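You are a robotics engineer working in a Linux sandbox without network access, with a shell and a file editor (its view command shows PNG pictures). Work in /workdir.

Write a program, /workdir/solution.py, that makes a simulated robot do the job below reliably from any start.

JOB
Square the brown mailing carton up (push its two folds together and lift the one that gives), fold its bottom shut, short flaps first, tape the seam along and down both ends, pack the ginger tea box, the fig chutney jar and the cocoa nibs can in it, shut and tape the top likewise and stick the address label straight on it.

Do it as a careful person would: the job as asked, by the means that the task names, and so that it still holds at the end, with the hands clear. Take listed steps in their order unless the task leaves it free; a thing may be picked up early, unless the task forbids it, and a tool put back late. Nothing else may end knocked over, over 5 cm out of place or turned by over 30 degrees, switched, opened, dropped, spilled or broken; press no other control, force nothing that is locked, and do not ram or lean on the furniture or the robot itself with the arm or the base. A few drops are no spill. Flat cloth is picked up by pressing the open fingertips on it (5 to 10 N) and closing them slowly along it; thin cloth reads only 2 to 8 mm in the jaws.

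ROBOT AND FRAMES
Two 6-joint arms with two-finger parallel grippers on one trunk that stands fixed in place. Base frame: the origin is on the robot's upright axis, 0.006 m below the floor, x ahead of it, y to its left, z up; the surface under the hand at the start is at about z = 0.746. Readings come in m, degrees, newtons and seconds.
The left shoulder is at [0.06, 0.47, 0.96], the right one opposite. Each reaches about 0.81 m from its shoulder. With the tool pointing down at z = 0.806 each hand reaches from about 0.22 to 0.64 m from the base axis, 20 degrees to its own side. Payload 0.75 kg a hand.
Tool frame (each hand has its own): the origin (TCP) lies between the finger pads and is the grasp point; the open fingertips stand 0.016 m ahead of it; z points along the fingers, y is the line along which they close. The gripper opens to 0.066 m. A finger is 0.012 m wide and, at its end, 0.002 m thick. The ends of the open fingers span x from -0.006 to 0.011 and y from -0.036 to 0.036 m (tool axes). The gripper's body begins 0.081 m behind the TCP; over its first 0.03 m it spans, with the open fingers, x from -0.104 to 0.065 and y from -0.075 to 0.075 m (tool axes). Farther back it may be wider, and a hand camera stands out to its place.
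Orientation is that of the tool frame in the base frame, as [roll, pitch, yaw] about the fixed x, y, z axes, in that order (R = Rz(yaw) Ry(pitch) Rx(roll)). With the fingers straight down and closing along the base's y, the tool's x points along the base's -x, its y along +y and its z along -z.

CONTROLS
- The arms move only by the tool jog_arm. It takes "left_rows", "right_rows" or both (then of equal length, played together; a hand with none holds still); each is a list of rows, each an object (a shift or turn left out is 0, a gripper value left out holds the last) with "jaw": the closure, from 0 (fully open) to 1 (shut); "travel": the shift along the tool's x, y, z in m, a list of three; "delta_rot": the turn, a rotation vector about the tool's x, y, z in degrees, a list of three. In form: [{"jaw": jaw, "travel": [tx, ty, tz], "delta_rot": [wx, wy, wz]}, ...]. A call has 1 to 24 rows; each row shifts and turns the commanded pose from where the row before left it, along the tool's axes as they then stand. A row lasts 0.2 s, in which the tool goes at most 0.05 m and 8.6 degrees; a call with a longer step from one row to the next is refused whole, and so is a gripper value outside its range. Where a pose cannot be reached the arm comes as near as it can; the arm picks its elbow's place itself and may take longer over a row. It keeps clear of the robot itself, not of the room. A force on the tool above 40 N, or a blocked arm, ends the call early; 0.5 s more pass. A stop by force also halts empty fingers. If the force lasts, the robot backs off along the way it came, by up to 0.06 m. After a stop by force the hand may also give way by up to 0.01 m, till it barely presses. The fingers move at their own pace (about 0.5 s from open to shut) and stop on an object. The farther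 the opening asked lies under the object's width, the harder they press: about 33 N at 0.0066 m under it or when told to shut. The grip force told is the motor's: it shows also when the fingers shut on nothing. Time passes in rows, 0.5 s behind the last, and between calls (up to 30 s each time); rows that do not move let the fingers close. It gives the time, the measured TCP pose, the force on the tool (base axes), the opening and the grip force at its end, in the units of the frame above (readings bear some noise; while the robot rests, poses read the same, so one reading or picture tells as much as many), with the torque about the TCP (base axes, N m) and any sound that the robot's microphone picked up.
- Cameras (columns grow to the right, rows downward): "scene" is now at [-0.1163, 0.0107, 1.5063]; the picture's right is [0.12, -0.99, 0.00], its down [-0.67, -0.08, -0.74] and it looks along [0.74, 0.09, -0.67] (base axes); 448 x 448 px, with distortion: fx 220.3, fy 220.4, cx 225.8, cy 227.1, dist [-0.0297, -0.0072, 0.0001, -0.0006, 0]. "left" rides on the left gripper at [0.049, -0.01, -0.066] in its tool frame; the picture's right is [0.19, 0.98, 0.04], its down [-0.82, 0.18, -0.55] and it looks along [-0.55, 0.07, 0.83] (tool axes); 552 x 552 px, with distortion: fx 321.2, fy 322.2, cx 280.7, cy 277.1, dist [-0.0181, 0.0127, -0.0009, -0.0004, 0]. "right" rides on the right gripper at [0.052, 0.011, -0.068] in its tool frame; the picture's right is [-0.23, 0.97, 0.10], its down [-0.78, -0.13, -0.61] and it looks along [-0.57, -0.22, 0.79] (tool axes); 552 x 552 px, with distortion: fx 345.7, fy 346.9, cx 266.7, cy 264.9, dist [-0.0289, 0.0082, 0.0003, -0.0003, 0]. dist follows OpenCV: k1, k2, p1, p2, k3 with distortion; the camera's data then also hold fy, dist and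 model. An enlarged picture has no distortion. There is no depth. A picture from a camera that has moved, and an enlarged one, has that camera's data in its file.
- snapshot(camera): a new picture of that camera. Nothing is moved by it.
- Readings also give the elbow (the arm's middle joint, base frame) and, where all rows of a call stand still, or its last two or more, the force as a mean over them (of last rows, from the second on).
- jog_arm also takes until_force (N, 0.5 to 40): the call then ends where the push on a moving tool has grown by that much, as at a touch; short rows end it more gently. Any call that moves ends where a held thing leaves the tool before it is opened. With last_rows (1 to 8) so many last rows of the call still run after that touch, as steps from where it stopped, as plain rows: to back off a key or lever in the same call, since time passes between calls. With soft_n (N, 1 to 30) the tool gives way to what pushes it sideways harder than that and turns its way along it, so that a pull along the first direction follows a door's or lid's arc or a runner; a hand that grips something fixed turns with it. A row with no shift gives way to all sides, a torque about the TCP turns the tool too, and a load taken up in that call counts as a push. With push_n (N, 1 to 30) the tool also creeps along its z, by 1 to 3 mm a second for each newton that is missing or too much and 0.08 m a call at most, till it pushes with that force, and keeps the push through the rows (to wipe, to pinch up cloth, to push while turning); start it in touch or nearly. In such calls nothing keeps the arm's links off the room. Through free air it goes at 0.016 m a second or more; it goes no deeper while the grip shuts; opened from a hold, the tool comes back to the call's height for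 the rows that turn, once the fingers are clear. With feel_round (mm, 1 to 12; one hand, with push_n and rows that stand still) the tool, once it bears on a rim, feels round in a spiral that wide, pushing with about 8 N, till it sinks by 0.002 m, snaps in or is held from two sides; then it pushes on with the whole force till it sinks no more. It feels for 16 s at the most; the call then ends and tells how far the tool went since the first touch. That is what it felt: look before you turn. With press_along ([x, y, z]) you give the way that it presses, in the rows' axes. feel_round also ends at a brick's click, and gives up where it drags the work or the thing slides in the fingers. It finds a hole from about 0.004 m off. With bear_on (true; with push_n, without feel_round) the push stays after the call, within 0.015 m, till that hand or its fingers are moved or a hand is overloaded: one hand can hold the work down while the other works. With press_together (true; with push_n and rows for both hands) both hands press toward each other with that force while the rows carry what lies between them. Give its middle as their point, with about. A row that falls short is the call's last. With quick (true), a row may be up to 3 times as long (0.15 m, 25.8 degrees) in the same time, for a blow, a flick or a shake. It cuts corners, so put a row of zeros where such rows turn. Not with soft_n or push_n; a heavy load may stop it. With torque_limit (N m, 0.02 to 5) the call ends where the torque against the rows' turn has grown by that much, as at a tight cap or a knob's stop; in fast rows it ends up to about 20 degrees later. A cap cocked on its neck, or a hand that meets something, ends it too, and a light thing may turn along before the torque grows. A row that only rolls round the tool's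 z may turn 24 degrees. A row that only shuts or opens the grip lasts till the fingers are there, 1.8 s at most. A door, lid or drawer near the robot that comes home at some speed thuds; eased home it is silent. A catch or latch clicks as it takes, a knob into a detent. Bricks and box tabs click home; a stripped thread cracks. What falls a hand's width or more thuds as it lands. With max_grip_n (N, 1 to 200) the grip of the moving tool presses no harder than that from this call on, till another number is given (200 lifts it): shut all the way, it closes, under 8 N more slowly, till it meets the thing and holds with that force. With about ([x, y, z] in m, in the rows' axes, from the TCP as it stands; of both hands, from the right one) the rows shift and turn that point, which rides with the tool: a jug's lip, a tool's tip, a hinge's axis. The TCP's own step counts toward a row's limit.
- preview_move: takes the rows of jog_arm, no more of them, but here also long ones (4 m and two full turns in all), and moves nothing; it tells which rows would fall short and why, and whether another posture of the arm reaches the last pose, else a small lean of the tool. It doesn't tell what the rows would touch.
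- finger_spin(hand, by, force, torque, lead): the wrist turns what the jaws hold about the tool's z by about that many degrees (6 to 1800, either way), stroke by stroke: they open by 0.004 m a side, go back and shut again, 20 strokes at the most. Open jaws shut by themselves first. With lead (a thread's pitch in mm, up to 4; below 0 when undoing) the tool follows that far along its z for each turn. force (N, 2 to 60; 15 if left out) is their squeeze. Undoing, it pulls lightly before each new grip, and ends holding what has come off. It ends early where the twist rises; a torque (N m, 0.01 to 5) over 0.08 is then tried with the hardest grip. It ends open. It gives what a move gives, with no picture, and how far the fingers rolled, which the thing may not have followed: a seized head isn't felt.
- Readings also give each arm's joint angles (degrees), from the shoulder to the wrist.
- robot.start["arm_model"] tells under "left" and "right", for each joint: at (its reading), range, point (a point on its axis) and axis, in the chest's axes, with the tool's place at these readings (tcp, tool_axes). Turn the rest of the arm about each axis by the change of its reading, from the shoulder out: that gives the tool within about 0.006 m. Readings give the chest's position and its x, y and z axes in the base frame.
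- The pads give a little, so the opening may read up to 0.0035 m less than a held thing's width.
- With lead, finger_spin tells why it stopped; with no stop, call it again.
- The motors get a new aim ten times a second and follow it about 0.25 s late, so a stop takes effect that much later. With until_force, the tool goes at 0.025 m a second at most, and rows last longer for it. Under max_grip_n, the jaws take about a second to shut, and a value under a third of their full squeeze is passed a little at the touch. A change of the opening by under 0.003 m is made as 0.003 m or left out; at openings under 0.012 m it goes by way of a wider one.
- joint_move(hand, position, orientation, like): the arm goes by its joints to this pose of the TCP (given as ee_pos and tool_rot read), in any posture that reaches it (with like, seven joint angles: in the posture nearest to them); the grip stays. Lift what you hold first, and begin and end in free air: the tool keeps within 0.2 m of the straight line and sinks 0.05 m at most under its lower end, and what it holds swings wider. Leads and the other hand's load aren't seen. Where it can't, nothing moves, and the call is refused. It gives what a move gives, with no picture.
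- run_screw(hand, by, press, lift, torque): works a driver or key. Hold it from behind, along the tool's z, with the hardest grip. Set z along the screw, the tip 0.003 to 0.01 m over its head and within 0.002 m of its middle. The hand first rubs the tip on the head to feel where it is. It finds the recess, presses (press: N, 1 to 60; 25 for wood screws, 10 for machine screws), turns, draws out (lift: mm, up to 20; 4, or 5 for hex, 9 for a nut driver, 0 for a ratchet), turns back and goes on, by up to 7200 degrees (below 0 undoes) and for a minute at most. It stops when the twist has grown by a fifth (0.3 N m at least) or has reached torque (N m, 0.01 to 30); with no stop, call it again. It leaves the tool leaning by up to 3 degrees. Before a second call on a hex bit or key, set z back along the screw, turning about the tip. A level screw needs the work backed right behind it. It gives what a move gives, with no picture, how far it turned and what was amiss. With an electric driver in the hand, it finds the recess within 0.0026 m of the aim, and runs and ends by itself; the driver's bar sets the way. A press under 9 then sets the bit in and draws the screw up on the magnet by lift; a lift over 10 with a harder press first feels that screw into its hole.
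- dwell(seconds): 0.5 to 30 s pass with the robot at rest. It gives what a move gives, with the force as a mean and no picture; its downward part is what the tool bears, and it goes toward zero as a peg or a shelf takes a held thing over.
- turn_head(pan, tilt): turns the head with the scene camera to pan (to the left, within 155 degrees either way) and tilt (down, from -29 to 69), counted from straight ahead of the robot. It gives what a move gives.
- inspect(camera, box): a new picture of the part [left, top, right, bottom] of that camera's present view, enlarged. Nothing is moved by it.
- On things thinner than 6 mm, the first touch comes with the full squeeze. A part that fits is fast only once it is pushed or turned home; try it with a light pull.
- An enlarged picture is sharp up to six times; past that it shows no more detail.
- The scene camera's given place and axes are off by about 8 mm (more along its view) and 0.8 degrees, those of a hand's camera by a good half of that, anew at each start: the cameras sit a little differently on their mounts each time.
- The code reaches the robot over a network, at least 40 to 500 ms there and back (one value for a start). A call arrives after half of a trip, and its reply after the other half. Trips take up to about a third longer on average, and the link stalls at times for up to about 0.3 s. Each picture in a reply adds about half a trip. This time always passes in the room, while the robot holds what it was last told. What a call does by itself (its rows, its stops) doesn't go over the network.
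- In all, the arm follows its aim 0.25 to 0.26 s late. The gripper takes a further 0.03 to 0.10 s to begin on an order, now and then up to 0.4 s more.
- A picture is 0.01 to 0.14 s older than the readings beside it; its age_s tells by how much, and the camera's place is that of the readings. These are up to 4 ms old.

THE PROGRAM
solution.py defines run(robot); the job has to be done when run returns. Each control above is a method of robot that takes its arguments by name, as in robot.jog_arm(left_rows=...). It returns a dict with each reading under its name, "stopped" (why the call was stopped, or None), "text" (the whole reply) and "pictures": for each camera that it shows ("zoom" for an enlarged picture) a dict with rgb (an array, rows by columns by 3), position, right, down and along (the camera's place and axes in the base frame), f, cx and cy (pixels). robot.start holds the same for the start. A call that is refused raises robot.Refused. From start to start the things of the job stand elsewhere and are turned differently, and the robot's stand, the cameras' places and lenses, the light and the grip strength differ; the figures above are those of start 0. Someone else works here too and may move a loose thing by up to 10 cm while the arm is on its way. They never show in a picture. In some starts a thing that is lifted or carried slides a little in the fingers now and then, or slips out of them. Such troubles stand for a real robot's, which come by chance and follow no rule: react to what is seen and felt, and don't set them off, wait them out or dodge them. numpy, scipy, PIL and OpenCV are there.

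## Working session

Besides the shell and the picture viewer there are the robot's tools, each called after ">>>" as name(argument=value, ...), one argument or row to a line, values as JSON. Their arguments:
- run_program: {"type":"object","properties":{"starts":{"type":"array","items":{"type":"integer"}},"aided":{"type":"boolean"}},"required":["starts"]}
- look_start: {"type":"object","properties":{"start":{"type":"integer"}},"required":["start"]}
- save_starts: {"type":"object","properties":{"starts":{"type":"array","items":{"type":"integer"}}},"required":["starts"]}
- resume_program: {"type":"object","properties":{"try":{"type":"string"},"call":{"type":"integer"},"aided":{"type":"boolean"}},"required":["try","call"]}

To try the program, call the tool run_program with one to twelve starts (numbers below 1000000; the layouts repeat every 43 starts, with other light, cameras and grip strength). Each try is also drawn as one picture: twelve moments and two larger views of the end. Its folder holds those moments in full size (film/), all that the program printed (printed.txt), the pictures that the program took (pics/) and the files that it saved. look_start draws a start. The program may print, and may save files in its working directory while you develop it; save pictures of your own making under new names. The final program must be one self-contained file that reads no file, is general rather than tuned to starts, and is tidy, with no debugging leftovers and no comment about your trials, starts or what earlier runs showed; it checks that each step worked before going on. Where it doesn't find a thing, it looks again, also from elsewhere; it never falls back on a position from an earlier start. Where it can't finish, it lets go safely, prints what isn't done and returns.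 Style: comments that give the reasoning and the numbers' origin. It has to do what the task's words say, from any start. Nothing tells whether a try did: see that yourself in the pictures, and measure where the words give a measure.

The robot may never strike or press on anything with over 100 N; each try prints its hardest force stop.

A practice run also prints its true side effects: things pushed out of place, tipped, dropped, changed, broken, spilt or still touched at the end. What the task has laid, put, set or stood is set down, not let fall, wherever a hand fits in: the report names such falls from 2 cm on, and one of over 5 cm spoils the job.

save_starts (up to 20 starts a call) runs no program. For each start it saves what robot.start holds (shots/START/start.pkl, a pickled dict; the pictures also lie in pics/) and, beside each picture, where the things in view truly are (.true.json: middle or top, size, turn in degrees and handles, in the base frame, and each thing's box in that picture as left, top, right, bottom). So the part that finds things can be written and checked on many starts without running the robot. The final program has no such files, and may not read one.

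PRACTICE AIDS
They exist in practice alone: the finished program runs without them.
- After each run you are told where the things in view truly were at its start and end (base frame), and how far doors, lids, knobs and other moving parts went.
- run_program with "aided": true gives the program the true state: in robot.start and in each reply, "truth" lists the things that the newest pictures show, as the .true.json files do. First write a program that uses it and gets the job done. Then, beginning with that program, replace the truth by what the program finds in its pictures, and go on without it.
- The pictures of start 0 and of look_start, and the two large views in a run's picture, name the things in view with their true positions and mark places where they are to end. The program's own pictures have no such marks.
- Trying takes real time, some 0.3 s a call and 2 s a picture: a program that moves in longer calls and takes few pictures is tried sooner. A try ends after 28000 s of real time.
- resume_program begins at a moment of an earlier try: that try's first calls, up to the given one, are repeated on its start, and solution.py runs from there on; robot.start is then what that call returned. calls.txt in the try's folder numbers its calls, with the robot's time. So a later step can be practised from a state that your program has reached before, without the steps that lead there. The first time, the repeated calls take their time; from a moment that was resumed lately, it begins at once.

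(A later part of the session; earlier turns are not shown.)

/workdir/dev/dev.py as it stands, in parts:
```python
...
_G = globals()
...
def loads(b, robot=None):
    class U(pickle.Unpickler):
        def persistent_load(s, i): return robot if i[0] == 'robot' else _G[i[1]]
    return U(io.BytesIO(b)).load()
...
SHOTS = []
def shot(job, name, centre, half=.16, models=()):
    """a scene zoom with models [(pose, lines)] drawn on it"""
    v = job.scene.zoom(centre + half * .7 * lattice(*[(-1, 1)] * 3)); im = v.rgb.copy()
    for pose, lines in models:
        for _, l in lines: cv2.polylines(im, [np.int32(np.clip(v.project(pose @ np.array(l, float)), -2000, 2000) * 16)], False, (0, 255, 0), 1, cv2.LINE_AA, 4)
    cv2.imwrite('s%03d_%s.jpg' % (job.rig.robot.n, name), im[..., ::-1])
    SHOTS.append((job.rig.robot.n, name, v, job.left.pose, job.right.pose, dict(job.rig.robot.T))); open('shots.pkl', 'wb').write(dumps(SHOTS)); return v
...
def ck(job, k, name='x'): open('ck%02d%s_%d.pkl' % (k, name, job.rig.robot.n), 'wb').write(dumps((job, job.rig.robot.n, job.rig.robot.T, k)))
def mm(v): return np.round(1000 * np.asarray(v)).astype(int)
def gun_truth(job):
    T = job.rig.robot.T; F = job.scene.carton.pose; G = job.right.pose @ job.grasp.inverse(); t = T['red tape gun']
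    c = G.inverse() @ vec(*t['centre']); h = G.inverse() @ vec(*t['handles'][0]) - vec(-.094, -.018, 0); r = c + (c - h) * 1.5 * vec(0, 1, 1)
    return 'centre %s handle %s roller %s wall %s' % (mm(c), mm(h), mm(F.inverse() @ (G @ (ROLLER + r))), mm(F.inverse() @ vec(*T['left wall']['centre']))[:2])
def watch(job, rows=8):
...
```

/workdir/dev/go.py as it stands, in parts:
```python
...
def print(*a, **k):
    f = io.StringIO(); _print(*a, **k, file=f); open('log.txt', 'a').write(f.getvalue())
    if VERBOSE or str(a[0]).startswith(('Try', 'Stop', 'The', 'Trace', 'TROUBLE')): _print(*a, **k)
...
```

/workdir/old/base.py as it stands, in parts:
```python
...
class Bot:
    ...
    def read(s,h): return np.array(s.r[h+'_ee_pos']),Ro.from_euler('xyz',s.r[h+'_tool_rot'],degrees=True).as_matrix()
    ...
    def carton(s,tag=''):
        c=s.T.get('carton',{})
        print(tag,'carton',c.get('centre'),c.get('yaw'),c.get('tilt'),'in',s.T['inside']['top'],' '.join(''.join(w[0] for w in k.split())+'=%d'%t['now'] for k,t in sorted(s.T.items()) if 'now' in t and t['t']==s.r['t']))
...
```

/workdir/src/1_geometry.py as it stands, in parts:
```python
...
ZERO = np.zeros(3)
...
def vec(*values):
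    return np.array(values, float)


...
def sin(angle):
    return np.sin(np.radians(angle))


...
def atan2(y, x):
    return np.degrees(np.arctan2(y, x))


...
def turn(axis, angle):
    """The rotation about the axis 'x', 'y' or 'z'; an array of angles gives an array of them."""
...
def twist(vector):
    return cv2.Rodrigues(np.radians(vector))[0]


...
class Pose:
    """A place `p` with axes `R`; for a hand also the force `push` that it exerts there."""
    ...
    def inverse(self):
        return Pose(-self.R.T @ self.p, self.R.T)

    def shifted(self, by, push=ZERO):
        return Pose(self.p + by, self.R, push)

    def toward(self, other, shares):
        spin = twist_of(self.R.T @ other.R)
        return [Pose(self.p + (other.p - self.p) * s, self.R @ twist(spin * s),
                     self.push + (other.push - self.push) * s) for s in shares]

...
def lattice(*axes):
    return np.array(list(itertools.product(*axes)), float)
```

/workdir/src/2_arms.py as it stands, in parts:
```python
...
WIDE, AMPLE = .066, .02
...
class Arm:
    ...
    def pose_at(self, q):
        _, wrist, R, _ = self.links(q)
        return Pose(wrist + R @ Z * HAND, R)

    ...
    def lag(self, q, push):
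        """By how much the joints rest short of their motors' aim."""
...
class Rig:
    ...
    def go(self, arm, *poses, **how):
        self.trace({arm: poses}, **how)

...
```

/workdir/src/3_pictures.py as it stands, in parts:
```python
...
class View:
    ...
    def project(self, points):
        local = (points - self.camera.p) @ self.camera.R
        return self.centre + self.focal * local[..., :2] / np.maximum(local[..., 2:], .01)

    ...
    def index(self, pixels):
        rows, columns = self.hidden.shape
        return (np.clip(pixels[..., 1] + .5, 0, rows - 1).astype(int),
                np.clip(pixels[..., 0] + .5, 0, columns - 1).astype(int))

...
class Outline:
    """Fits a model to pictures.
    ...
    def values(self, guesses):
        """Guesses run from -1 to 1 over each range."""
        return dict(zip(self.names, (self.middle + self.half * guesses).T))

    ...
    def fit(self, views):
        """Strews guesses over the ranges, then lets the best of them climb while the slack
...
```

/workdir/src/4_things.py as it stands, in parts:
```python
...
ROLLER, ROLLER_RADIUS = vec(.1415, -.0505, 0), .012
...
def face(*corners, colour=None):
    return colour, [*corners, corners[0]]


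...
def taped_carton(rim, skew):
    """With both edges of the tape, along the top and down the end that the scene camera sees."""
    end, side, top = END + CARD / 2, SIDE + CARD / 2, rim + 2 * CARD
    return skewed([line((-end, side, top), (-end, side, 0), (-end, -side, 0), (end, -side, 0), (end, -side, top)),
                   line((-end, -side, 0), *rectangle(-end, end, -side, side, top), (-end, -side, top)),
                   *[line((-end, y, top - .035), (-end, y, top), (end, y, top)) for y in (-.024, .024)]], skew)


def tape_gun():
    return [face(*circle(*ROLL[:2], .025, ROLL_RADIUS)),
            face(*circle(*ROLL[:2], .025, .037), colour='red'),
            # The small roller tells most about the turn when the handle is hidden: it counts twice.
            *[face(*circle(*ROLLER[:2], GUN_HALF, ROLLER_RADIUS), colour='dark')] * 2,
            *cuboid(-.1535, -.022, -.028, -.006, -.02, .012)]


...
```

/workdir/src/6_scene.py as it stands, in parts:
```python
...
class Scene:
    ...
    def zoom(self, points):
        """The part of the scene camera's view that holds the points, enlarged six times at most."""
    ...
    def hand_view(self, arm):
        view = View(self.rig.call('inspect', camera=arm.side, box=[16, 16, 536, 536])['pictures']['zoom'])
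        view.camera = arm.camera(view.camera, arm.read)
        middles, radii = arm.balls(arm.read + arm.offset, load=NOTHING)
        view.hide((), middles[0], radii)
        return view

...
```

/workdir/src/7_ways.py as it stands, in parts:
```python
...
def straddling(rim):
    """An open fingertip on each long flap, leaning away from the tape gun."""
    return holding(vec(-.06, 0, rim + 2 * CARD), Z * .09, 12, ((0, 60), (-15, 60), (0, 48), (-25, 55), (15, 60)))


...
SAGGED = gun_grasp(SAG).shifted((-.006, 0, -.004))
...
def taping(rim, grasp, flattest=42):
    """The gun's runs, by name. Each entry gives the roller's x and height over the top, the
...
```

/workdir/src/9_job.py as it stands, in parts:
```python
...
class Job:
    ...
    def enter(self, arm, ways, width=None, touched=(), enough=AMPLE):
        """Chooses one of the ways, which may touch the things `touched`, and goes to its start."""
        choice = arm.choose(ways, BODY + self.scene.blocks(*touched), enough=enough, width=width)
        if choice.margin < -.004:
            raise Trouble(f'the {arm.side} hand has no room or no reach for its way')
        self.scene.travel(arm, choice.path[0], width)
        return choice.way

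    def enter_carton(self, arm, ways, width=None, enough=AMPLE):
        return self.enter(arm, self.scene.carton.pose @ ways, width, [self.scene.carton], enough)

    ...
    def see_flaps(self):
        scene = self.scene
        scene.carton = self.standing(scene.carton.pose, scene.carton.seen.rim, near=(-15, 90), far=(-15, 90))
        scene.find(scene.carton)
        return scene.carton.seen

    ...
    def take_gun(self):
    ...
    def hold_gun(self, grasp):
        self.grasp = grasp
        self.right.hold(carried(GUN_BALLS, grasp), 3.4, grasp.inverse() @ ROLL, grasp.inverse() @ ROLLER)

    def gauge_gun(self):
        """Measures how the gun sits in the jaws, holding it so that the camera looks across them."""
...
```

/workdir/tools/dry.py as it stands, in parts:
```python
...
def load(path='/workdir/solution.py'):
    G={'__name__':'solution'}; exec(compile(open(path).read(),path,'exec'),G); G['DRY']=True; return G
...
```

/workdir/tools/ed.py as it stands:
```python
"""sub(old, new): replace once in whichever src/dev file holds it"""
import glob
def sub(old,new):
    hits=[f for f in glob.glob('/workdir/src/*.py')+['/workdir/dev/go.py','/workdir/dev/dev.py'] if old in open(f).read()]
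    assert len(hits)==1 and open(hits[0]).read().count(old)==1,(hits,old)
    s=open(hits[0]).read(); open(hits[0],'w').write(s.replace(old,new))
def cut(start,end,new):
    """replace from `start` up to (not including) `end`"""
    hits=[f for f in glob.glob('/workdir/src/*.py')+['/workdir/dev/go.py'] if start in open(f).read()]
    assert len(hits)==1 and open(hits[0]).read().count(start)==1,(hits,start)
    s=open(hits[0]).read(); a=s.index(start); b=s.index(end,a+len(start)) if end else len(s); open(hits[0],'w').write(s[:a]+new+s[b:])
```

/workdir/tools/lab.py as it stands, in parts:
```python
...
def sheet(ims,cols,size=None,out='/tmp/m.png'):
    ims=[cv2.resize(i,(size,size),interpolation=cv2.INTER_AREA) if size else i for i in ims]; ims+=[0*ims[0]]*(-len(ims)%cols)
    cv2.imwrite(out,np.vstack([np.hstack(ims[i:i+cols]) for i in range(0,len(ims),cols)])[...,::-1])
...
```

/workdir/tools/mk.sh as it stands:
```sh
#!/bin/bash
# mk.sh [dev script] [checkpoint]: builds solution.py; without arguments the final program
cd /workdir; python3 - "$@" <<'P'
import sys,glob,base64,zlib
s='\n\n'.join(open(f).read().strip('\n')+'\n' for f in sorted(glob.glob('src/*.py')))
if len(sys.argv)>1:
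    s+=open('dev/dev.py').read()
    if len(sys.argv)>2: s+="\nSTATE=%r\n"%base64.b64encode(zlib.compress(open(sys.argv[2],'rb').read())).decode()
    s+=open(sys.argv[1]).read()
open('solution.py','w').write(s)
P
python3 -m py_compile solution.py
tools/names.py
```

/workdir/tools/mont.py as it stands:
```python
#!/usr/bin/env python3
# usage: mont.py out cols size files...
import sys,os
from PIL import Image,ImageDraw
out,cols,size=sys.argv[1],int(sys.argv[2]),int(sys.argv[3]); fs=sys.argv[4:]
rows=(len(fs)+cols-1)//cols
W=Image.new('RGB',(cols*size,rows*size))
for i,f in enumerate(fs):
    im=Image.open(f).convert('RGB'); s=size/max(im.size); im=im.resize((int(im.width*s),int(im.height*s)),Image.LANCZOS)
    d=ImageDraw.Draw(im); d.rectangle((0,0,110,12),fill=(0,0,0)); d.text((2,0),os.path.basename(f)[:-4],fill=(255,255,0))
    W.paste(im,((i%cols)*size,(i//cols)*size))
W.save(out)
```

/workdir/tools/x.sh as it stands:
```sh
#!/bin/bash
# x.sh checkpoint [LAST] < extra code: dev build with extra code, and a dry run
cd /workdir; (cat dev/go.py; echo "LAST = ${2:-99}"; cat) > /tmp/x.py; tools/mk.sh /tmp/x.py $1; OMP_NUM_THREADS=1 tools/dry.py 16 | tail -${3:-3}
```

```bash
cd /workdir && grep -h "enter right.*lay_strip" runs/083_start[1-5]/log.txt | cut -c1-70; grep -h "spot" runs/083_start[0-5]/log.txt | grep -v " 0.013" | cut -c1-60; python3 - <<'P'
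import sys; sys.path.insert(0,'tools')
from ed import *
sub("""    return 'centre %s handle %s roller %s wall %s' % (mm(c), mm(h), mm(F.inverse() @ (G @ (ROLLER + r))),""","""    d = F.R.T @ G.R @ (vec(.094, 0, 0) + c - h)
    return 'h%s slope %.0f side %.0f roller %s wall %s' % (mm(h), atan2(-d[2], d[0]), atan2(d[1], .094), mm(F.inverse() @ (G @ (ROLLER + r))),""")
P
tools/x.sh runs/083_start4/ck04_164.pkl 3 <<'E'
VERBOSE=False
def extra(job, robot):
    rig, scene, left, right = job.rig, job.scene, job.left, job.right
    job.see_flaps(); job.take_gun(); job.gauge_gun()
    frame, rim = scene.carton.pose, scene.carton.seen.rim
    rig.go(left, *job.enter_carton(left, straddling(rim), WIDE)[1:], step=.008)
    runs = taping(rim, job.grasp)
    job.enter(right, [frame @ sum(runs.values(), [])[:6]], touched=[scene.carton, scene.gun], enough=.003)
    def note(name, pics):
        G = right.pose @ job.grasp.inverse()
        shot(job, name, frame @ vec(.1, 0, .2), .2, [(G, tape_gun())])
        if pics and not _G.get('DRY'):
            for a in rig.arms:
                v = scene.hand_view(a); im = v.rgb.copy(); SHOTS.append((robot.n, name + a.side, v, left.pose, right.pose, dict(robot.T)))
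                for pose, lines in [(G, tape_gun()), (frame, taped_carton(rim, 90))]:
                    for _, l in lines: cv2.polylines(im, [np.int32(np.clip(v.project(pose @ np.array(l, float)), -2000, 2000) * 16)], False, (0, 255, 0), 1, cv2.LINE_AA, 4)
                cv2.imwrite('s%03d_%s.jpg' % (robot.n, name + a.side), im[..., ::-1])
        print(robot.n, name, mm(frame.inverse() @ (right.pose @ right.point)), gun_truth(job), rig.sounds); rig.sounds = ''
    note('near', 1); ck(job, 4)
    for k, p in enumerate(runs['right end']):
        rig.go(right, frame @ p, step=.005); note('r%d' % k, k < 2)
E
```

```text
  166 enter right -0.001 #2 [  32.  -27.  112.  -33.   52. -158.] ['ta
  217 enter right 0.004 #2 [  31.  -26.  112.  -32.   49. -159.] ['tap
  183 enter right 0.004 #0 [  34.  -27.  114.  -34.   50. -157.] ['tap
  187 enter right 0.010 #2 [  28.  -18.  109.  -29.   40. -163.] ['tap
  227 enter right 0.004 #1 [  28.  -19.  110.  -28.   41. -164.] ['tap
  266 enter right 0.004 #2 [  29.  -19.  109.  -30.   42. -161.] ['tap
  241 enter right 0.006 #0 [  37.  -32.  121.  -41.   51. -146.] ['tap
  spot (0.395 -0.200 -72) 0.004 ['gin', 'tap'] 2s
  spot (0.365 -0.215 -72) 0.006 ['gin', 'fig'] 5s
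  spot (0.350 -0.230 -76) 0.006 ['gin', 'coc', 'fig'] 4s
  spot (0.395 -0.200 -72) 0.004 ['gin'] 2s
  spot (0.335 -0.230 -80) 0.006 ['gin', 'coc', 'fig'] 4s
  spot (0.347 -0.223 -80) 0.012 [] 0s
The end
== dry 16: 20 calls, 5 pics, sim 52 s, cpu 1 s
```

>>> resume_program(
  try="083_start4",
  call=164,
  aided=true,
)

```text
start 4: the program ran to its end; ended at 538 s after 28 calls; force stops 0; side effects: parcel back bottom is still touched; parcel front bottom is still touched; parcel gun is still touched; picture: runs/084_start4/film.png
truly, at the start (base frame, m): brown mailing carton middle [0.481, -0.216, 0.746], turned -104.0 degrees; ginger tea box middle [0.374, 0.075, 0.774], turned -54.0 degrees; brown mailing carton inside top [0.438, -0.205, 0.822], turned -104.0 degrees; fig chutney jar middle [0.465, 0.042, 0.777], turned -108.0 degrees; cocoa nibs can middle [0.458, 0.189, 0.782], turned -136.0 degrees; address label middle [0.607, 0.073, 0.819], turned -76.0 degrees; brown mailing carton left bottom flap middle [0.407, -0.162, 0.752], turned to 0.0 degrees (shut 90.0, open 0.0); brown mailing carton front bottom flap middle [0.395, -0.195, 0.746], turned to 0.0 degrees (shut 90.0, open 0.0); brown mailing carton back bottom flap middle [0.359, -0.34, 0.755], turned to 0.0 degrees (shut 90.0, open 0.0); brown mailing carton left wall middle [0.49, -0.182, 0.752], turned to 2.0 degrees (shut 90.0, open 0.0); brown mailing carton back wall middle [0.445, -0.362, 0.755], turned to 178.0 degrees (shut 90.0, open 0.0); label feeder middle [0.632, 0.079, 0.781], turned -76.0 degrees; brown mailing carton left top flap middle [0.572, -0.203, 0.752], turned to 0.0 degrees (shut 90.0, open 0.0); brown mailing carton front top flap middle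 [0.568, -0.238, 0.746], turned to 0.0 degrees (shut 90.0, open 0.0); brown mailing carton back top flap middle [0.531, -0.383, 0.755], turned to 0.0 degrees (shut 90.0, open 0.0)
truly, at the end (base frame, m): brown mailing carton middle [0.333, -0.205, 0.87], turned -77.0 degrees; ginger tea box middle [0.603, -0.595, 0.774], turned 167.0 degrees; brown mailing carton inside top [0.408, -0.187, 0.915], turned -77.0 degrees; fig chutney jar middle [0.356, 0.243, 0.777], turned 49.0 degrees; cocoa nibs can middle [0.458, 0.189, 0.782], turned -136.0 degrees; address label middle [0.607, 0.073, 0.819], turned -76.0 degrees; brown mailing carton left bottom flap middle [0.391, -0.115, 0.917], turned to 89.8 degrees (shut 90.0, open 0.0); brown mailing carton front bottom flap middle [0.37, -0.196, 0.921], turned to 89.6 degrees (shut 90.0, open 0.0); red tape gun middle [0.447, -0.327, 1.027], turned -76.0 degrees; brown mailing carton left wall middle [0.383, -0.078, 0.87], turned to 89.9 degrees (shut 90.0, open 0.0); brown mailing carton back bottom flap middle [0.446, -0.178, 0.921], turned to 90.1 degrees (shut 90.0, open 0.0); brown mailing carton back wall middle [0.483, -0.17, 0.87], turned to 90.1 degrees (shut 90.0, open 0.0); brown mailing carton right bottom flap middle [0.425, -0.259, 0.917], turned to 89.8 degrees (shut 90.0, open 0.0); brown mailing carton left top flap middle [0.383, -0.079, 0.785], turned to 1.2 degrees (shut 90.0, open 0.0); brown mailing carton front top flap middle [0.334, -0.204, 0.781], turned to 1.3 degrees (shut 90.0, open 0.0); brown mailing carton right wall middle [0.434, -0.296, 0.87], turned to 89.9 degrees (shut 90.0, open 0.0)
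truly, parts that move: brown mailing carton left bottom flap turns from 90 (shut) to 0 (open) degrees: 0 at the start, 0 to 94 on the way, 89.8 at the end; brown mailing carton front bottom flap turns from 90 (shut) to 0 (open) degrees: 0 at the start, 0 to 90.3 on the way, 89.6 at the end; brown mailing carton back bottom flap turns from 90 (shut) to 0 (open) degrees: 0 at the start, 0 to 90.3 on the way, 90.1 at the end; brown mailing carton left wall turns from 90 (shut) to 0 (open) degrees: 2 at the start, 2 to 135 on the way, 89.9 at the end; brown mailing carton back wall turns from 90 (shut) to 0 (open) degrees: 178 at the start, 45 to 178 on the way, 90.1 at the end; brown mailing carton left top flap turns from 90 (shut) to 0 (open) degrees: 0 at the start, 0 to 2.9 on the way, 1.2 at the end; brown mailing carton front top flap turns from 90 (shut) to 0 (open) degrees: 0 at the start, 0 to 9 on the way, 1.3 at the end; brown mailing carton back top flap turns from 90 (shut) to 0 (open) degrees: 0 at the start, -1.3 to 2.4 on the way, 1.3 at the end
The end
```

```bash
cd /workdir && R=$(ls -d runs/* | tail -1); cut -c1-170 $R/log.txt | tail -14; tools/mont.py /tmp/m.jpg 3 500 $R/s*_near*.jpg $R/s*_r1*.jpg
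```

```text
  165 look standing_carton q0.84 (0.410 -0.187 -77) moved [1 0] skew=91.8 near=47.6 far=46.6
        true tilt 90 yaw -77.0 mid [ 0.408 -0.188  0.87 ] bbf=48 btf=1 bw=90 fbf=52 ftf=2 lbf=87 ltf=1 lw=90 rbf=87 rtf=0
  165 enter right 0.011 #1 [-21.  -3. 131.   2.  38.  -7.] ['take_gun', 'hover']
  167 look tape_gun(hand) q0.86 (0.395 -0.569 -14) moved [-2  0]  err [-4 -1] 1 
  168 grip right off [-2  1  0] width 22.0
  175 gauge: roller moved [ 3  0 -2] lean 37 | true h[ 3  0 -2] slope 112 side -3 roller [203 -91 181] wall [-113   -2]
182 near [161   2 210] h[ 2  0 -2] slope 75 side -1 roller [158  -1 208] wall [-113   -2] 
186 r0 [147   2 122] h[ 2  0 -2] slope 80 side -1 roller [145  -1 120] wall [-113   -2] 
190 r1 [117   5 124] h[ 3 -3 -1] slope 79 side 0 roller [123   4 123] wall [-113   -2] 
192 r2 [114   5 135] h[ 3 -3 -1] slope 78 side 1 roller [124   6 136] wall [-113   -2] 
The end
```

View /tmp/m.jpg

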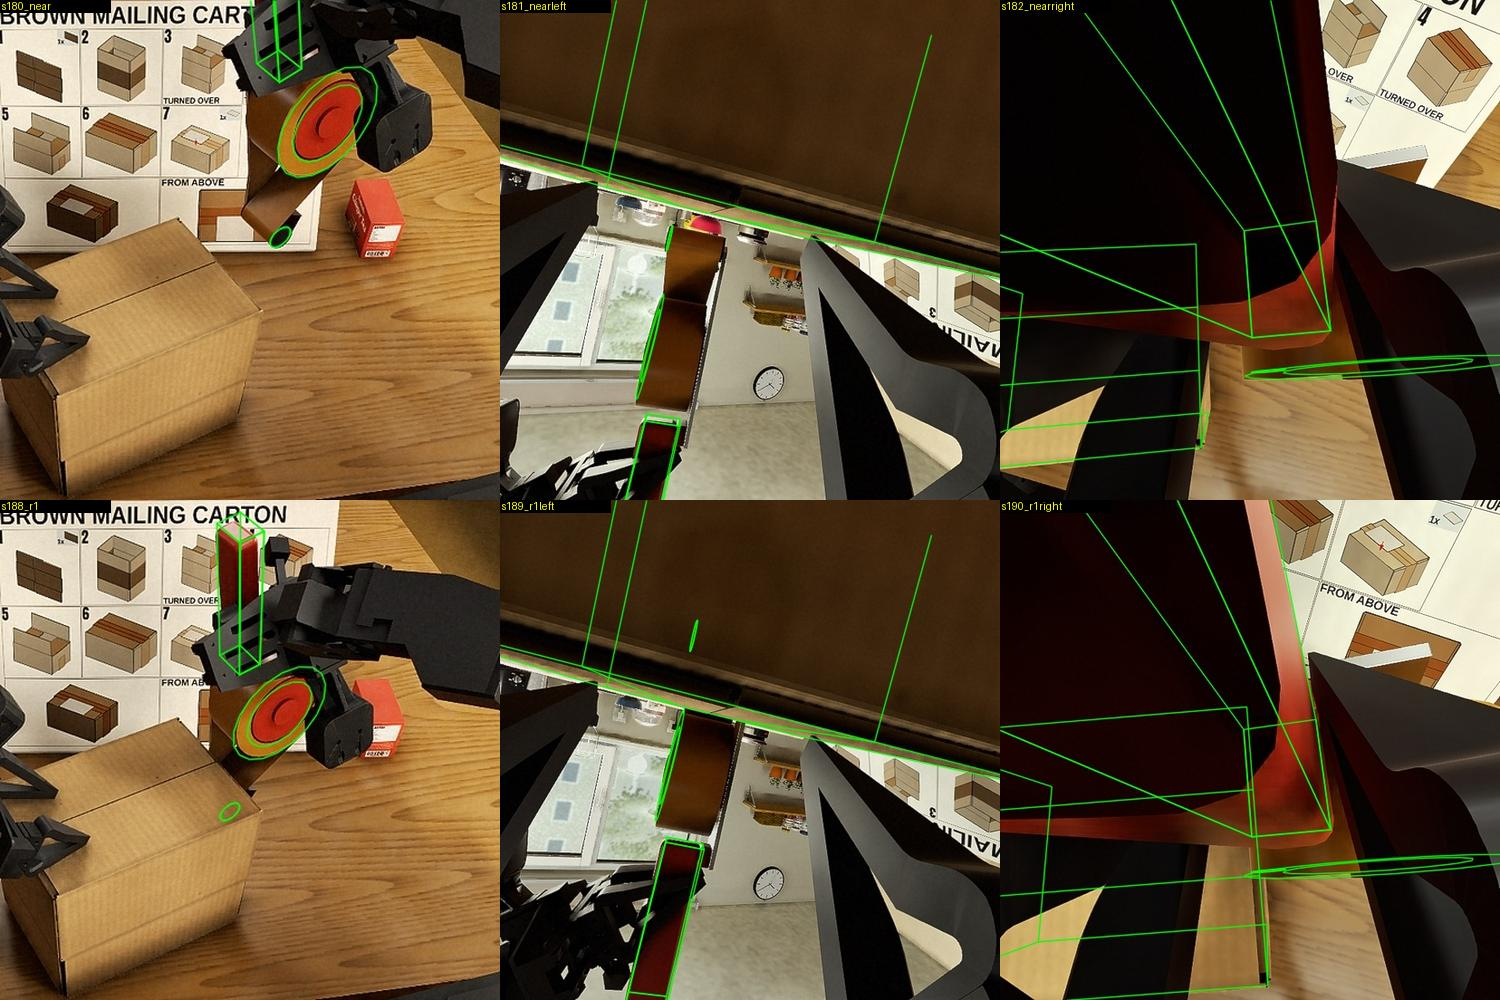

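```bash
cd /workdir && tools/x.sh runs/084_start4/ck04x_182.pkl 3 <<'E'
VERBOSE=False
def extra(job, robot):
    rig, scene, left, right = job.rig, job.scene, job.left, job.right
    frame, rim = scene.carton.pose, scene.carton.seen.rim
    runs = taping(rim, job.grasp)
    def note(name):
        job.scene.zoom(right.pose.p + .17 * lattice(*[(-1, 1)] * 3) - .1 * Z)
        print(robot.n, name, mm(frame.inverse() @ (right.pose @ right.point)), gun_truth(job), rig.sounds, np.round(frame.R.T @ robot.last.get('right_force', ZERO))); rig.sounds = ''
    a, b, c = runs['right end']
    rig.go(right, frame @ a, step=.005); note('a')
    for k in (.4, .7, 1):
        rig.go(right, frame @ a.toward(b, [k])[0], step=.005); note('b%.1f' % k)
    for z in range(6, 56, 6):
        rig.go(right, frame @ b.shifted(Z * z / 1000, b.push), step=.005); note('z%d' % z)
E
```

```text
The end
== dry 16: 26 calls, 13 pics, sim 23 s, cpu 1 s
```

>>> resume_program(
  try="084_start4",
  call=182,
  aided=true,
)

```text
start 4: the program ran to its end; ended at 552 s after 26 calls; force stops 0; side effects: parcel back bottom is still touched; parcel front bottom is still touched; parcel gun is still touched; picture: runs/085_start4/film.png
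truly, at the start (base frame, m): brown mailing carton middle [0.481, -0.216, 0.746], turned -104.0 degrees; ginger tea box middle [0.374, 0.075, 0.774], turned -54.0 degrees; brown mailing carton inside top [0.438, -0.205, 0.822], turned -104.0 degrees; fig chutney jar middle [0.465, 0.042, 0.777], turned -108.0 degrees; cocoa nibs can middle [0.458, 0.189, 0.782], turned -136.0 degrees; address label middle [0.607, 0.073, 0.819], turned -76.0 degrees; brown mailing carton left bottom flap middle [0.407, -0.162, 0.752], turned to 0.0 degrees (shut 90.0, open 0.0); brown mailing carton front bottom flap middle [0.395, -0.195, 0.746], turned to 0.0 degrees (shut 90.0, open 0.0); brown mailing carton back bottom flap middle [0.359, -0.34, 0.755], turned to 0.0 degrees (shut 90.0, open 0.0); brown mailing carton left wall middle [0.49, -0.182, 0.752], turned to 2.0 degrees (shut 90.0, open 0.0); brown mailing carton back wall middle [0.445, -0.362, 0.755], turned to 178.0 degrees (shut 90.0, open 0.0); label feeder middle [0.632, 0.079, 0.781], turned -76.0 degrees; brown mailing carton left top flap middle [0.572, -0.203, 0.752], turned to 0.0 degrees (shut 90.0, open 0.0); brown mailing carton front top flap middle [0.568, -0.238, 0.746], turned to 0.0 degrees (shut 90.0, open 0.0); brown mailing carton back top flap middle [0.531, -0.383, 0.755], turned to 0.0 degrees (shut 90.0, open 0.0)
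truly, at the end (base frame, m): brown mailing carton middle [0.333, -0.205, 0.87], turned -77.0 degrees; ginger tea box middle [0.603, -0.595, 0.774], turned 167.0 degrees; brown mailing carton inside top [0.408, -0.187, 0.915], turned -77.0 degrees; fig chutney jar middle [0.356, 0.243, 0.777], turned 49.0 degrees; cocoa nibs can middle [0.458, 0.189, 0.782], turned -136.0 degrees; address label middle [0.607, 0.073, 0.819], turned -76.0 degrees; brown mailing carton left bottom flap middle [0.391, -0.115, 0.917], turned to 89.8 degrees (shut 90.0, open 0.0); brown mailing carton front bottom flap middle [0.37, -0.196, 0.921], turned to 89.7 degrees (shut 90.0, open 0.0); red tape gun middle [0.445, -0.327, 1.064], turned -71.0 degrees; brown mailing carton left wall middle [0.383, -0.078, 0.87], turned to 89.9 degrees (shut 90.0, open 0.0); brown mailing carton back bottom flap middle [0.446, -0.178, 0.921], turned to 90.2 degrees (shut 90.0, open 0.0); brown mailing carton back wall middle [0.483, -0.17, 0.87], turned to 90.1 degrees (shut 90.0, open 0.0); brown mailing carton right bottom flap middle [0.425, -0.259, 0.917], turned to 89.8 degrees (shut 90.0, open 0.0); brown mailing carton left top flap middle [0.383, -0.079, 0.785], turned to 1.2 degrees (shut 90.0, open 0.0); brown mailing carton front top flap middle [0.334, -0.204, 0.781], turned to 1.3 degrees (shut 90.0, open 0.0); brown mailing carton back top flap middle [0.482, -0.17, 0.781], turned to 1.3 degrees (shut 90.0, open 0.0)
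truly, parts that move: brown mailing carton left bottom flap turns from 90 (shut) to 0 (open) degrees: 0 at the start, 0 to 89.8 on the way, 89.8 at the end; brown mailing carton front bottom flap turns from 90 (shut) to 0 (open) degrees: 0 at the start, 0 to 89.7 on the way, 89.7 at the end; brown mailing carton back bottom flap turns from 90 (shut) to 0 (open) degrees: 0 at the start, 0 to 90.2 on the way, 90.2 at the end; brown mailing carton left wall turns from 90 (shut) to 0 (open) degrees: 2 at the start, 2 to 90.1 on the way, 89.9 at the end; brown mailing carton back wall turns from 90 (shut) to 0 (open) degrees: 178 at the start, 89.9 to 178 on the way, 90.1 at the end; brown mailing carton left top flap turns from 90 (shut) to 0 (open) degrees: 0 at the start, 0 to 1.2 on the way, 1.2 at the end; brown mailing carton front top flap turns from 90 (shut) to 0 (open) degrees: 0 at the start, 0 to 1.3 on the way, 1.3 at the end; brown mailing carton back top flap turns from 90 (shut) to 0 (open) degrees: 0 at the start, 0 to 1.3 on the way, 1.3 at the end
The end
```

```bash
cd /workdir && R=$(ls -d runs/* | tail -1); cut -c1-170 $R/log.txt | tail -16
```

```text
184 a [148   2 122] h[ 2  0 -2] slope 80 side -1 roller [145  -1 120] wall [-113   -2]  [-0. -0.  0.]
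186 b0.4 [131   4 123] h[ 2  0 -2] slope 82 side -0 roller [126   1 120] wall [-113   -2]  [ 5. -8. -7.]
188 b0.7 [125   4 122] h[ 2  0 -2] slope 81 side -0 roller [125   3 120] wall [-113   -2]  [  6. -10.  -7.]
190 b1.0 [117   6 124] h[ 3 -2 -1] slope 79 side 0 roller [123   4 123] wall [-113   -2]  [ 9. -8. -5.]
192 z6 [114   5 126] h[ 3 -3 -1] slope 79 side 0 roller [122   4 126] wall [-113   -2]  [  3.   2. -12.]
194 z12 [113   5 133] h[ 3 -3  0] slope 78 side 1 roller [124   5 133] wall [-113   -2]  [  3.   3. -11.]
196 z18 [114   4 138] h[ 3 -3 -1] slope 78 side 1 roller [124   5 137] wall [-113   -2]  [  3.   3. -12.]
198 z24 [114   4 144] h[ 3 -4  0] slope 78 side 1 roller [123   4 144] wall [-113   -2]  [  2.   2. -12.]
200 z30 [114   5 150] h[ 3 -3  0] slope 78 side 1 roller [124   6 150] wall [-113   -2]  [  3.   2. -12.]
202 z36 [113   4 157] h[ 4 -3  0] slope 78 side 1 roller [124   7 157] wall [-113   -2]  [  3.   3. -11.]
204 z42 [114   3 162] h[ 3 -4  0] slope 78 side 1 roller [124   6 162] wall [-113   -2]  [  0.   2. -10.]
206 z48 [113   4 168] h[ 4 -4  0] slope 78 side 2 roller [124   8 168] wall [-113   -2]  [  2.   3. -11.]
208 z54 [113   4 174] h[ 4 -3  0] slope 78 side 1 roller [122   6 173] wall [-113   -2]  [  3.   3. -11.]
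The end
```

```bash
cd /workdir && sed -n '/^class Outline/,$p' src/3_pictures.py | head -75; cat > study/twist.py <<'P'
import sys,glob; sys.path.insert(0,'/workdir/tools'); import lab; from lab import *
job,n,T,k=loads(open('runs/084_start4/ck04x_182.pkl','rb').read()); F=job.scene.carton.pose
S=loads(open('runs/084_start4/shots.pkl','rb').read()); ims=[]
def model(rx,ry,z):
    P=Pose(Z*z,turn('x',rx)@turn('y',ry)); return [(c,list(P@np.array(l))) for c,l in tape_gun()]
for n,name,v,lp,rp,T in S:
    if 'left' in name or 'right' in name:
        if 'left' in name: ims.append(v.rgb[180:440,80:340])
        continue
    G=rp@job.grasp.inverse(); t=T['red tape gun']; G=Pose(vec(*t['centre']),G.R)
    o=Outline(model,G,x=.005,y=.005,yaw=6,rx=(-9,9),ry=(-5,5),z=(-.002,.002)); r=o.fit([v])
    R=F.R.T@r.pose.R@turn('x',r.rx)@turn('y',r.ry); R0=F.R.T@G.R
    print(name,'q%.2f'%r.quality,'axis heading read %.1f fit %.1f'%(atan2(R0[0,2],-R0[1,2]),atan2(R[0,2],-R[1,2])),'dip %.1f %.1f'%(np.degrees(R0[2,2]),np.degrees(R[2,2])),'rx %.1f ry %.1f'%(r.rx,r.ry),t['tilt'],t['yaw'])
print(t); sheet(ims,3,520)
P
python3 study/twist.py
```

```text
class Outline:
    """Fits a model to pictures.

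    A model is a function of its sizes that gives lines (colour or None, corners). A closed line
    is a face, and counts only from the side from which it runs anticlockwise. The model stands
    in `frame`, moved by x, y and yaw; `ranges` gives each of these and each size to be found,
    as (least, most) or as one number for either way. Without a yaw, the thing is round and
    its model is turned towards each camera.
    """

    def __init__(self, model, frame, **ranges):
        self.model, self.frame, self.names = model, frame, list(ranges)
        low, high = np.transpose([span if np.ndim(span) else (-span, span) for span in ranges.values()])
        self.middle, self.half = (low + high) / 2, (high - low) / 2
        self.dice = np.random.default_rng(0)
        lines, self.extent = self.corners(self.dice.uniform(-1, 1, (100, len(low))), ZERO)
        ends = np.cumsum([len(line) for _, line in lines])
        self.lines = [(colour, line[0] is line[-1], end - len(line), end - 1)
                      for (colour, line), end in zip(lines, ends)]
        # Some 150 samples, spread evenly along the lines.
        lengths = norm(np.diff(self.extent, axis=1), axis=2).mean(0)
        lengths[ends[:-1] - 1] = 0
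        counts = np.ceil(130 * lengths / lengths.sum()).astype(int)
        self.sides = np.repeat(np.arange(len(counts)), counts)
        self.shares = np.concatenate([(np.arange(n) + .5) / n for n in counts if n])[:, None]

    def values(self, guesses):
        """Guesses run from -1 to 1 over each range."""
        return dict(zip(self.names, (self.middle + self.half * guesses).T))

    def corners(self, guesses, eye):
        sizes = self.values(guesses)
        away = (self.frame.p - eye) @ self.frame.R
        x, y, yaw = (np.reshape(sizes.pop(name, unset), (-1, 1))
                     for name, unset in (('x', 0), ('y', 0), ('yaw', atan2(away[1], away[0]))))
        lines = self.model(**sizes)
        local = np.empty((3, len(guesses), sum(len(line) for _, line in lines)))
        for k, corner in enumerate(corner for _, line in lines for corner in line):
            local[0, :, k], local[1, :, k], local[2, :, k] = corner
        u, v, w = local
        return lines, self.frame @ np.dstack([x + u * cos(yaw) - v * sin(yaw),
                                              y + u * sin(yaw) + v * cos(yaw), w])

    def score(self, view, guesses, slack, unseen):
        """For each guess, the share of its outline that lies within about `slack` of an edge,
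        less for wrong colours. Hidden parts count as poor, with the weight `unseen`."""
        pixels = view.project(self.corners(guesses, view.camera.p)[1])
        steps = np.diff(pixels, axis=1)
        weight, colours = np.ones(steps.shape[:2]), []
        for colour, closed, first, last in self.lines:
            points, runs = pixels[:, first:last], steps[:, first:last]
            if closed:
                area = (points[..., 1] * runs[..., 0] - points[..., 0] * runs[..., 1]).sum(1)
                weight[area < 0, first:last] = 0
            if colour:
                inside = .75 * points + .25 * points.mean(1, keepdims=True)
                colours.append(view.likeness(colour, inside[:, ::1 + (last - first) // 8]).mean(1))
        direction = np.rint(atan2(steps[..., 1], steps[..., 0]) * DIRECTIONS / 180).astype(int) % DIRECTIONS
        at = view.index(pixels[:, self.sides] + steps[:, self.sides] * self.shares)
        off = view.edges[(direction[:, self.sides], *at)] / np.float32(max(1.5, slack * view.scale(self.frame.p)))
        near, hidden = 1 / (1 + off ** 2), view.hidden[at]
        weight = weight[:, self.sides] * np.where(hidden, unseen, 1) + 1e-9
        share = (np.where(hidden, .3, (near[..., 0] + near[..., 1]) / 2) * weight).sum(1) / weight.sum(1)
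        return share - .4 * (1 - np.mean(colours or [1], 0))

    def fit(self, views):
        """Strews guesses over the ranges, then lets the best of them climb while the slack
        shrinks. Gives the pose, the sizes and the quality (0 to 1) of the winner."""
        def scores(guesses, slack, unseen=.5):
            return np.mean([self.score(view, guesses, slack, unseen) for view in views], 0)

        n = len(self.names)
        seen = np.hstack([view.project(self.corners(np.eye(n + 1, n) / 100, view.camera.p)[1])
                          / view.scale(self.frame.p) for view in views])
        moves = 100 * (seen[:-1] - seen[-1]).reshape(n, -1)Traceback (most recent call last):
  File "/workdir/study/twist.py", line 11, in <module>
    o=Outline(model,G,x=.005,y=.005,yaw=6,rx=(-9,9),ry=(-5,5),z=(-.002,.002)); r=o.fit([v])
  File "/workdir/solution.py", line 555, in __init__
    lines, self.extent = self.corners(self.dice.uniform(-1, 1, (100, len(low))), ZERO)
                         ~~~~~~~~~~~~^^^^^^^^^^^^^^^^^^^^^^^^^^^^^^^^^^^^^^^^^^^^^^^^^
  File "/workdir/solution.py", line 575, in corners
    lines = self.model(**sizes)
  File "/workdir/study/twist.py", line 5, in model
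    P=Pose(Z*z,turn('x',rx)@turn('y',ry)); return [(c,list(P@np.array(l))) for c,l in tape_gun()]
           ~^~
ValueError: operands could not be broadcast together with shapes (3,) (100,) 
```

View /tmp/m.png

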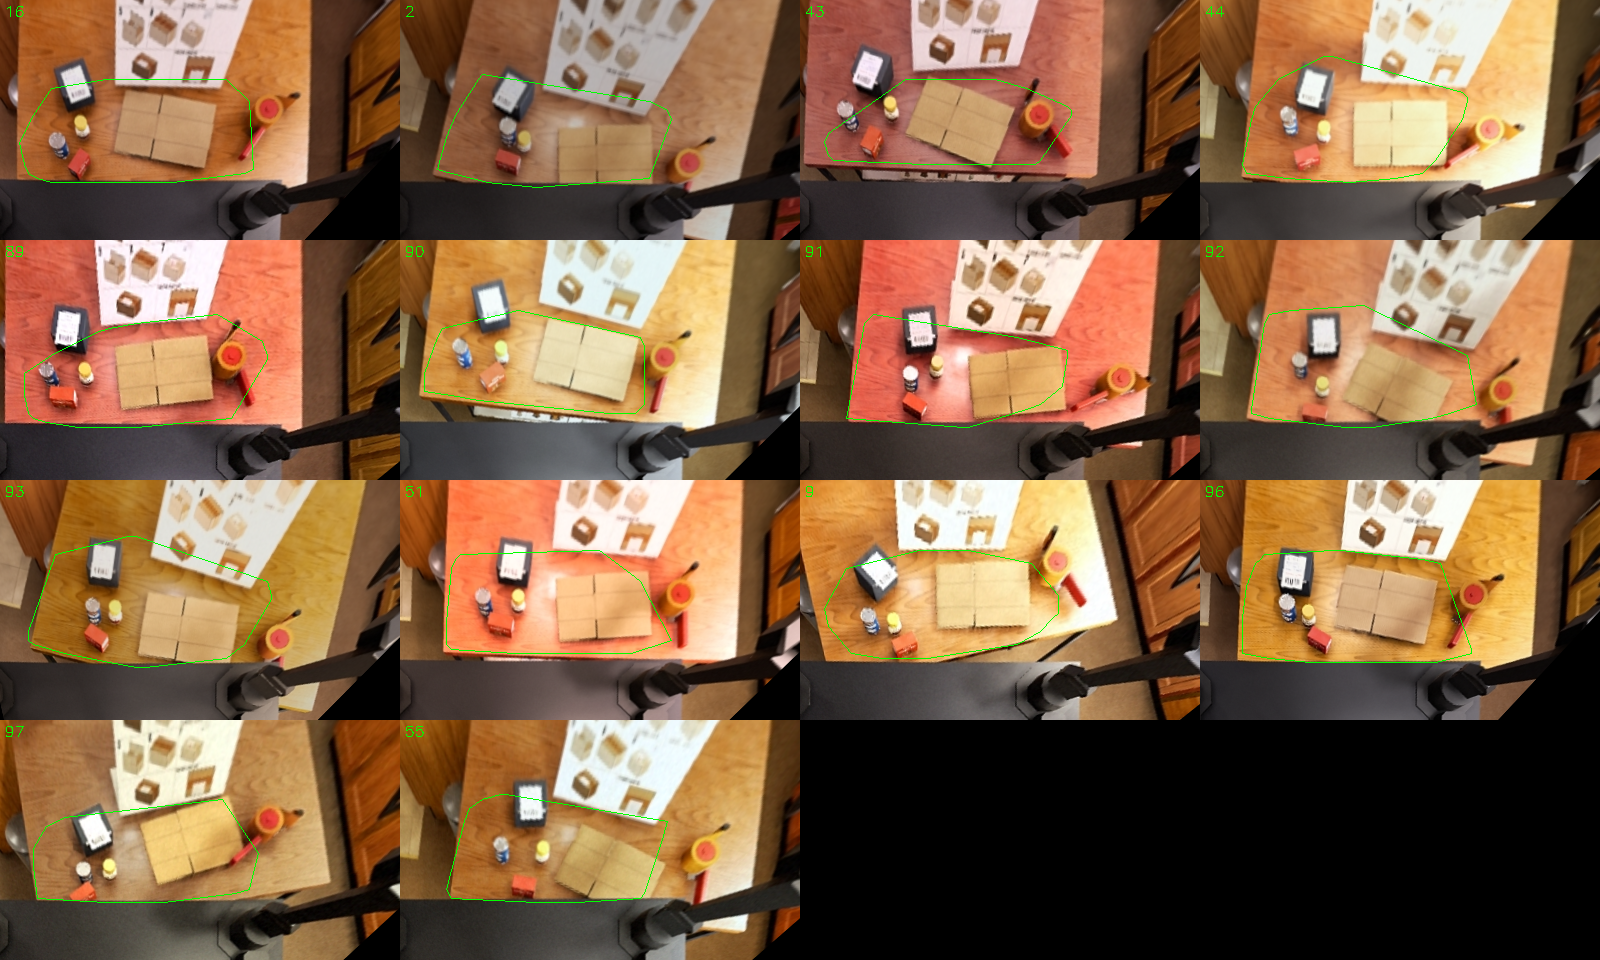

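```bash
cd /workdir && python3 - <<'P'
s=open('study/twist.py').read()
a=s.index('    P=Pose(Z*z'); b=s.index('for n,name')
s=s[:a]+"""    return [face(*[(x+w*sin(ry),y-w*sin(rx),z+w+y*sin(rx)-x*sin(ry)) for x,y,w in l[1:]],colour=c) for c,l in tape_gun()]
"""+s[b:]
s=s.replace("sheet(ims,3,520)","sheet(ims,3,400)")
open('study/twist.py','w').write(s)
P
python3 study/twist.py
```

```text
near q0.69 axis heading read 0.5 fit 0.0 dip -0.2 1.3 rx 0.0 ry -1.6 88 -81.0
r0 q0.36 axis heading read 0.4 fit 0.3 dip -0.4 0.5 rx -0.2 ry -0.9 89 -83.0
r1 q0.25 axis heading read 0.2 fit -0.9 dip -0.7 3.4 rx -0.0 ry -4.3 89 -79.0
r2 q0.22 axis heading read 0.1 fit -6.4 dip -0.5 3.0 rx 5.5 ry -5.0 90 -76.0
{'name': 'red tape gun', 'centre': [0.447, -0.327, 1.027], 'size': [0.307, 0.125, 0.058], 'yaw': -76.0, 'tilt': 90, 'foot_top_z': [0.863, 1.19], 'handles': [[0.438, -0.291, 1.114]], 'n': 192}
```

```bash
cd /workdir && sed -i "s/G=Pose(vec(\*t\['centre'\]),G.R)/pass/; s/x=.005,y=.005,yaw=6/x=.012,y=.012,yaw=6/" study/twist.py && python3 study/twist.py | head -4
```

```text
near q0.69 axis heading read 0.5 fit 0.2 dip -0.2 1.3 rx -0.1 ry -1.6 88 -81.0
r0 q0.39 axis heading read 0.4 fit 5.3 dip -0.4 -1.6 rx -4.5 ry 2.3 89 -83.0
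r1 q0.30 axis heading read 0.2 fit 9.2 dip -0.7 -3.4 rx -7.9 ry 5.0 89 -79.0
r2 q0.37 axis heading read 0.1 fit 6.9 dip -0.5 -3.8 rx -5.7 ry 5.0 90 -76.0
```

View /tmp/m.png

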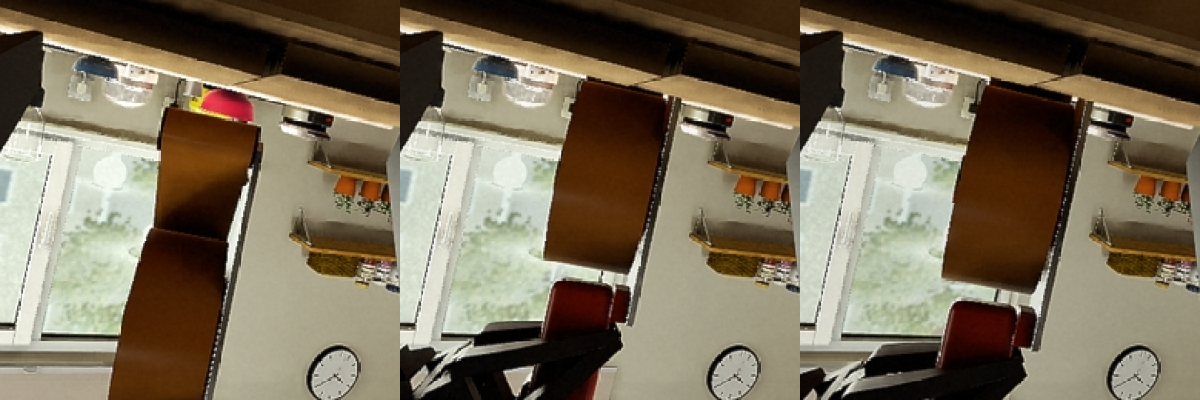

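```bash
cd /workdir && cat > study/lag.py <<'P'
import sys,glob; sys.path.insert(0,'/workdir/tools'); import lab; from lab import *
run,ck,a0,a1=sys.argv[1:5]
job,n,T,k=loads(open(ck,'rb').read()); F=job.scene.carton.pose; a=job.right
if not a.weight: job.hold_gun(SAGGED)
for n,side,m,r,sl,push,q,w,f in pickle.load(open(run+'/log.pkl','rb')):
    if side=='right' and int(a0)<=n<=int(a1):
        a.slide=sl; q=q+a.offset; l0=a.lag(q,ZERO); ux=a.lag(q,F.R@X)-l0; d=m-r-l0
        print(n,'aim',mm(F.inverse()@(a.pose_at(q)@a.point)),'read',mm(F.inverse()@(a.pose_at(r+a.offset)@a.point)),'push',np.round(F.R.T@push,1),'lag',np.round(d,1),'F6 %.1f'%(d[5]/ux[5]))
print('per N',np.round(ux,2),np.round(q))
P
python3 study/lag.py runs/085_start4 runs/084_start4/ck04x_182.pkl 183 197; python3 study/lag.py runs/083_start4 runs/083_start4/ck04_164.pkl 191 195;  python3 study/lag.py runs/083_start1 runs/083_start1/ck04_163.pkl 217 221; python3 study/lag.py runs/083_start2 runs/083_start2/ck04_153.pkl 170 170; python3 study/lag.py runs/083_start3 runs/083_start3/ck04_169.pkl 187 187; python3 study/lag.py runs/083_start5 runs/083_start5/ck04_223.pkl 248 248
```

```text
183 aim [148   0 121] read [148   2 122] push [0. 0. 0.] lag [-0.2 -0.1 -0.   1.   0.3 -0.7] F6 0.8
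185 aim [138   0 121] read [131   4 123] push [-1.2 -0.   0. ] lag [-0.2 -0.2  0.   1.1  0.3 -0.8] F6 0.8
187 aim [130   0 121] read [125   4 122] push [-2.1 -0.   0. ] lag [ 0.3 -0.3  0.1  0.5  0.1  1.4] F6 -1.5
189 aim [123   0 122] read [117   6 124] push [-3. -0.  0.] lag [ 0.3 -0.3  0.2  1.1 -0.2  1.6] F6 -1.8
191 aim [123   0 128] read [114   5 126] push [-3. -0.  0.] lag [ 0.2 -0.6  0.   1.1 -0.1  1.1] F6 -1.1
193 aim [123   0 134] read [113   5 133] push [-3. -0.  0.] lag [ 0.  -0.6  0.2  1.1 -0.3  1.1] F6 -1.1
195 aim [123   0 139] read [114   4 138] push [-3. -0.  0.] lag [-0.  -0.6 -0.1  1.3 -0.2  0.8] F6 -0.8
197 aim [123   0 146] read [114   4 144] push [-3. -0.  0.] lag [ 0.1 -0.5 -0.1  1.2 -0.1  0.9] F6 -1.0
per N [-0.15  0.01  0.03 -0.19  0.34 -0.93] [  32.  -17.  113.  -34.   39. -146.]
191 aim [131  -2 139] read [121   1 137] push [-3.  -0.2  0. ] lag [ 0.1 -0.3 -0.5  1.2  0.6  0.7] F6 -0.7
192 aim [128  -2 139] read [119   1 138] push [-3.  -0.2  0. ] lag [ 0.  -0.4 -0.2  1.2  0.2  0.7] F6 -0.7
193 aim [126  -3 139] read [118   2 138] push [-3.  -0.2  0. ] lag [ 0.4 -0.3 -0.3  0.9  0.5  1.1] F6 -1.2
194 aim [123  -3 139] read [116   2 138] push [-3.  -0.2  0. ] lag [ 0.6 -0.6  0.   0.4  0.4  1.8] F6 -1.9
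195 aim [121  -3 139] read [113   1 138] push [-3.  -0.2  0. ] lag [ 0.2 -0.4 -0.2  1.5  0.2  0.6] F6 -0.6
per N [-0.15  0.01  0.03 -0.18  0.33 -0.93] [  32.  -17.  120.  -36.   32. -143.]
217 aim [121   0 138] read [115   3 137] push [-3.  0.  0.] lag [ 0.2 -0.5 -0.1  0.7 -0.   1.8] F6 -2.0
218 aim [119   0 138] read [114   3 137] push [-3.  0.  0.] lag [ 0.2 -0.2 -0.2  1.1  0.2  1.6] F6 -1.8
219 aim [116   0 138] read [110   3 138] push [-3.  0.  0.] lag [ 0.2 -0.4  0.2  0.4  0.4  2.3] F6 -2.4
220 aim [114   0 138] read [108   2 138] push [-3.  0.  0.] lag [ 0.2 -0.3  0.1  0.2  0.4  2.7] F6 -2.9
221 aim [111   0 138] read [106   2 137] push [-3.  0.  0.] lag [-0.  -0.3 -0.2  1.4  0.6  1.2] F6 -1.3
per N [-0.14  0.01  0.03 -0.19 -0.32 -0.92] [-56.  32. 108. -41. -42. -70.]
170 aim [121 -12 150] read [118  -6 148] push [-3.  0.  0.] lag [ 0.2 -0.8 -0.1  1.7  0.2  1.6] F6 -1.8
per N [-0.13  0.01  0.03 -0.2   0.3  -0.92] [ -0. -23. 113.   3.  91.  -0.]
187 aim [122 -11 139] read [117  -5 140] push [-3.  0.  0.] lag [ 0.5 -0.4  0.   0.4  0.3  2.6] F6 -2.8
per N [-0.13  0.01  0.03 -0.19  0.31 -0.92] [-42. -19. 105.  -4.  90. -44.]
248 aim [123  -6 134] read [117  -4 134] push [-3.  0.  0.] lag [-0.3 -0.1 -0.4  1.4 -0.8  1.1] F6 -1.2
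per N [-0.12  0.01  0.05 -0.17  0.39 -0.92] [-48.  54.  50. -51.  52.  21.]
```

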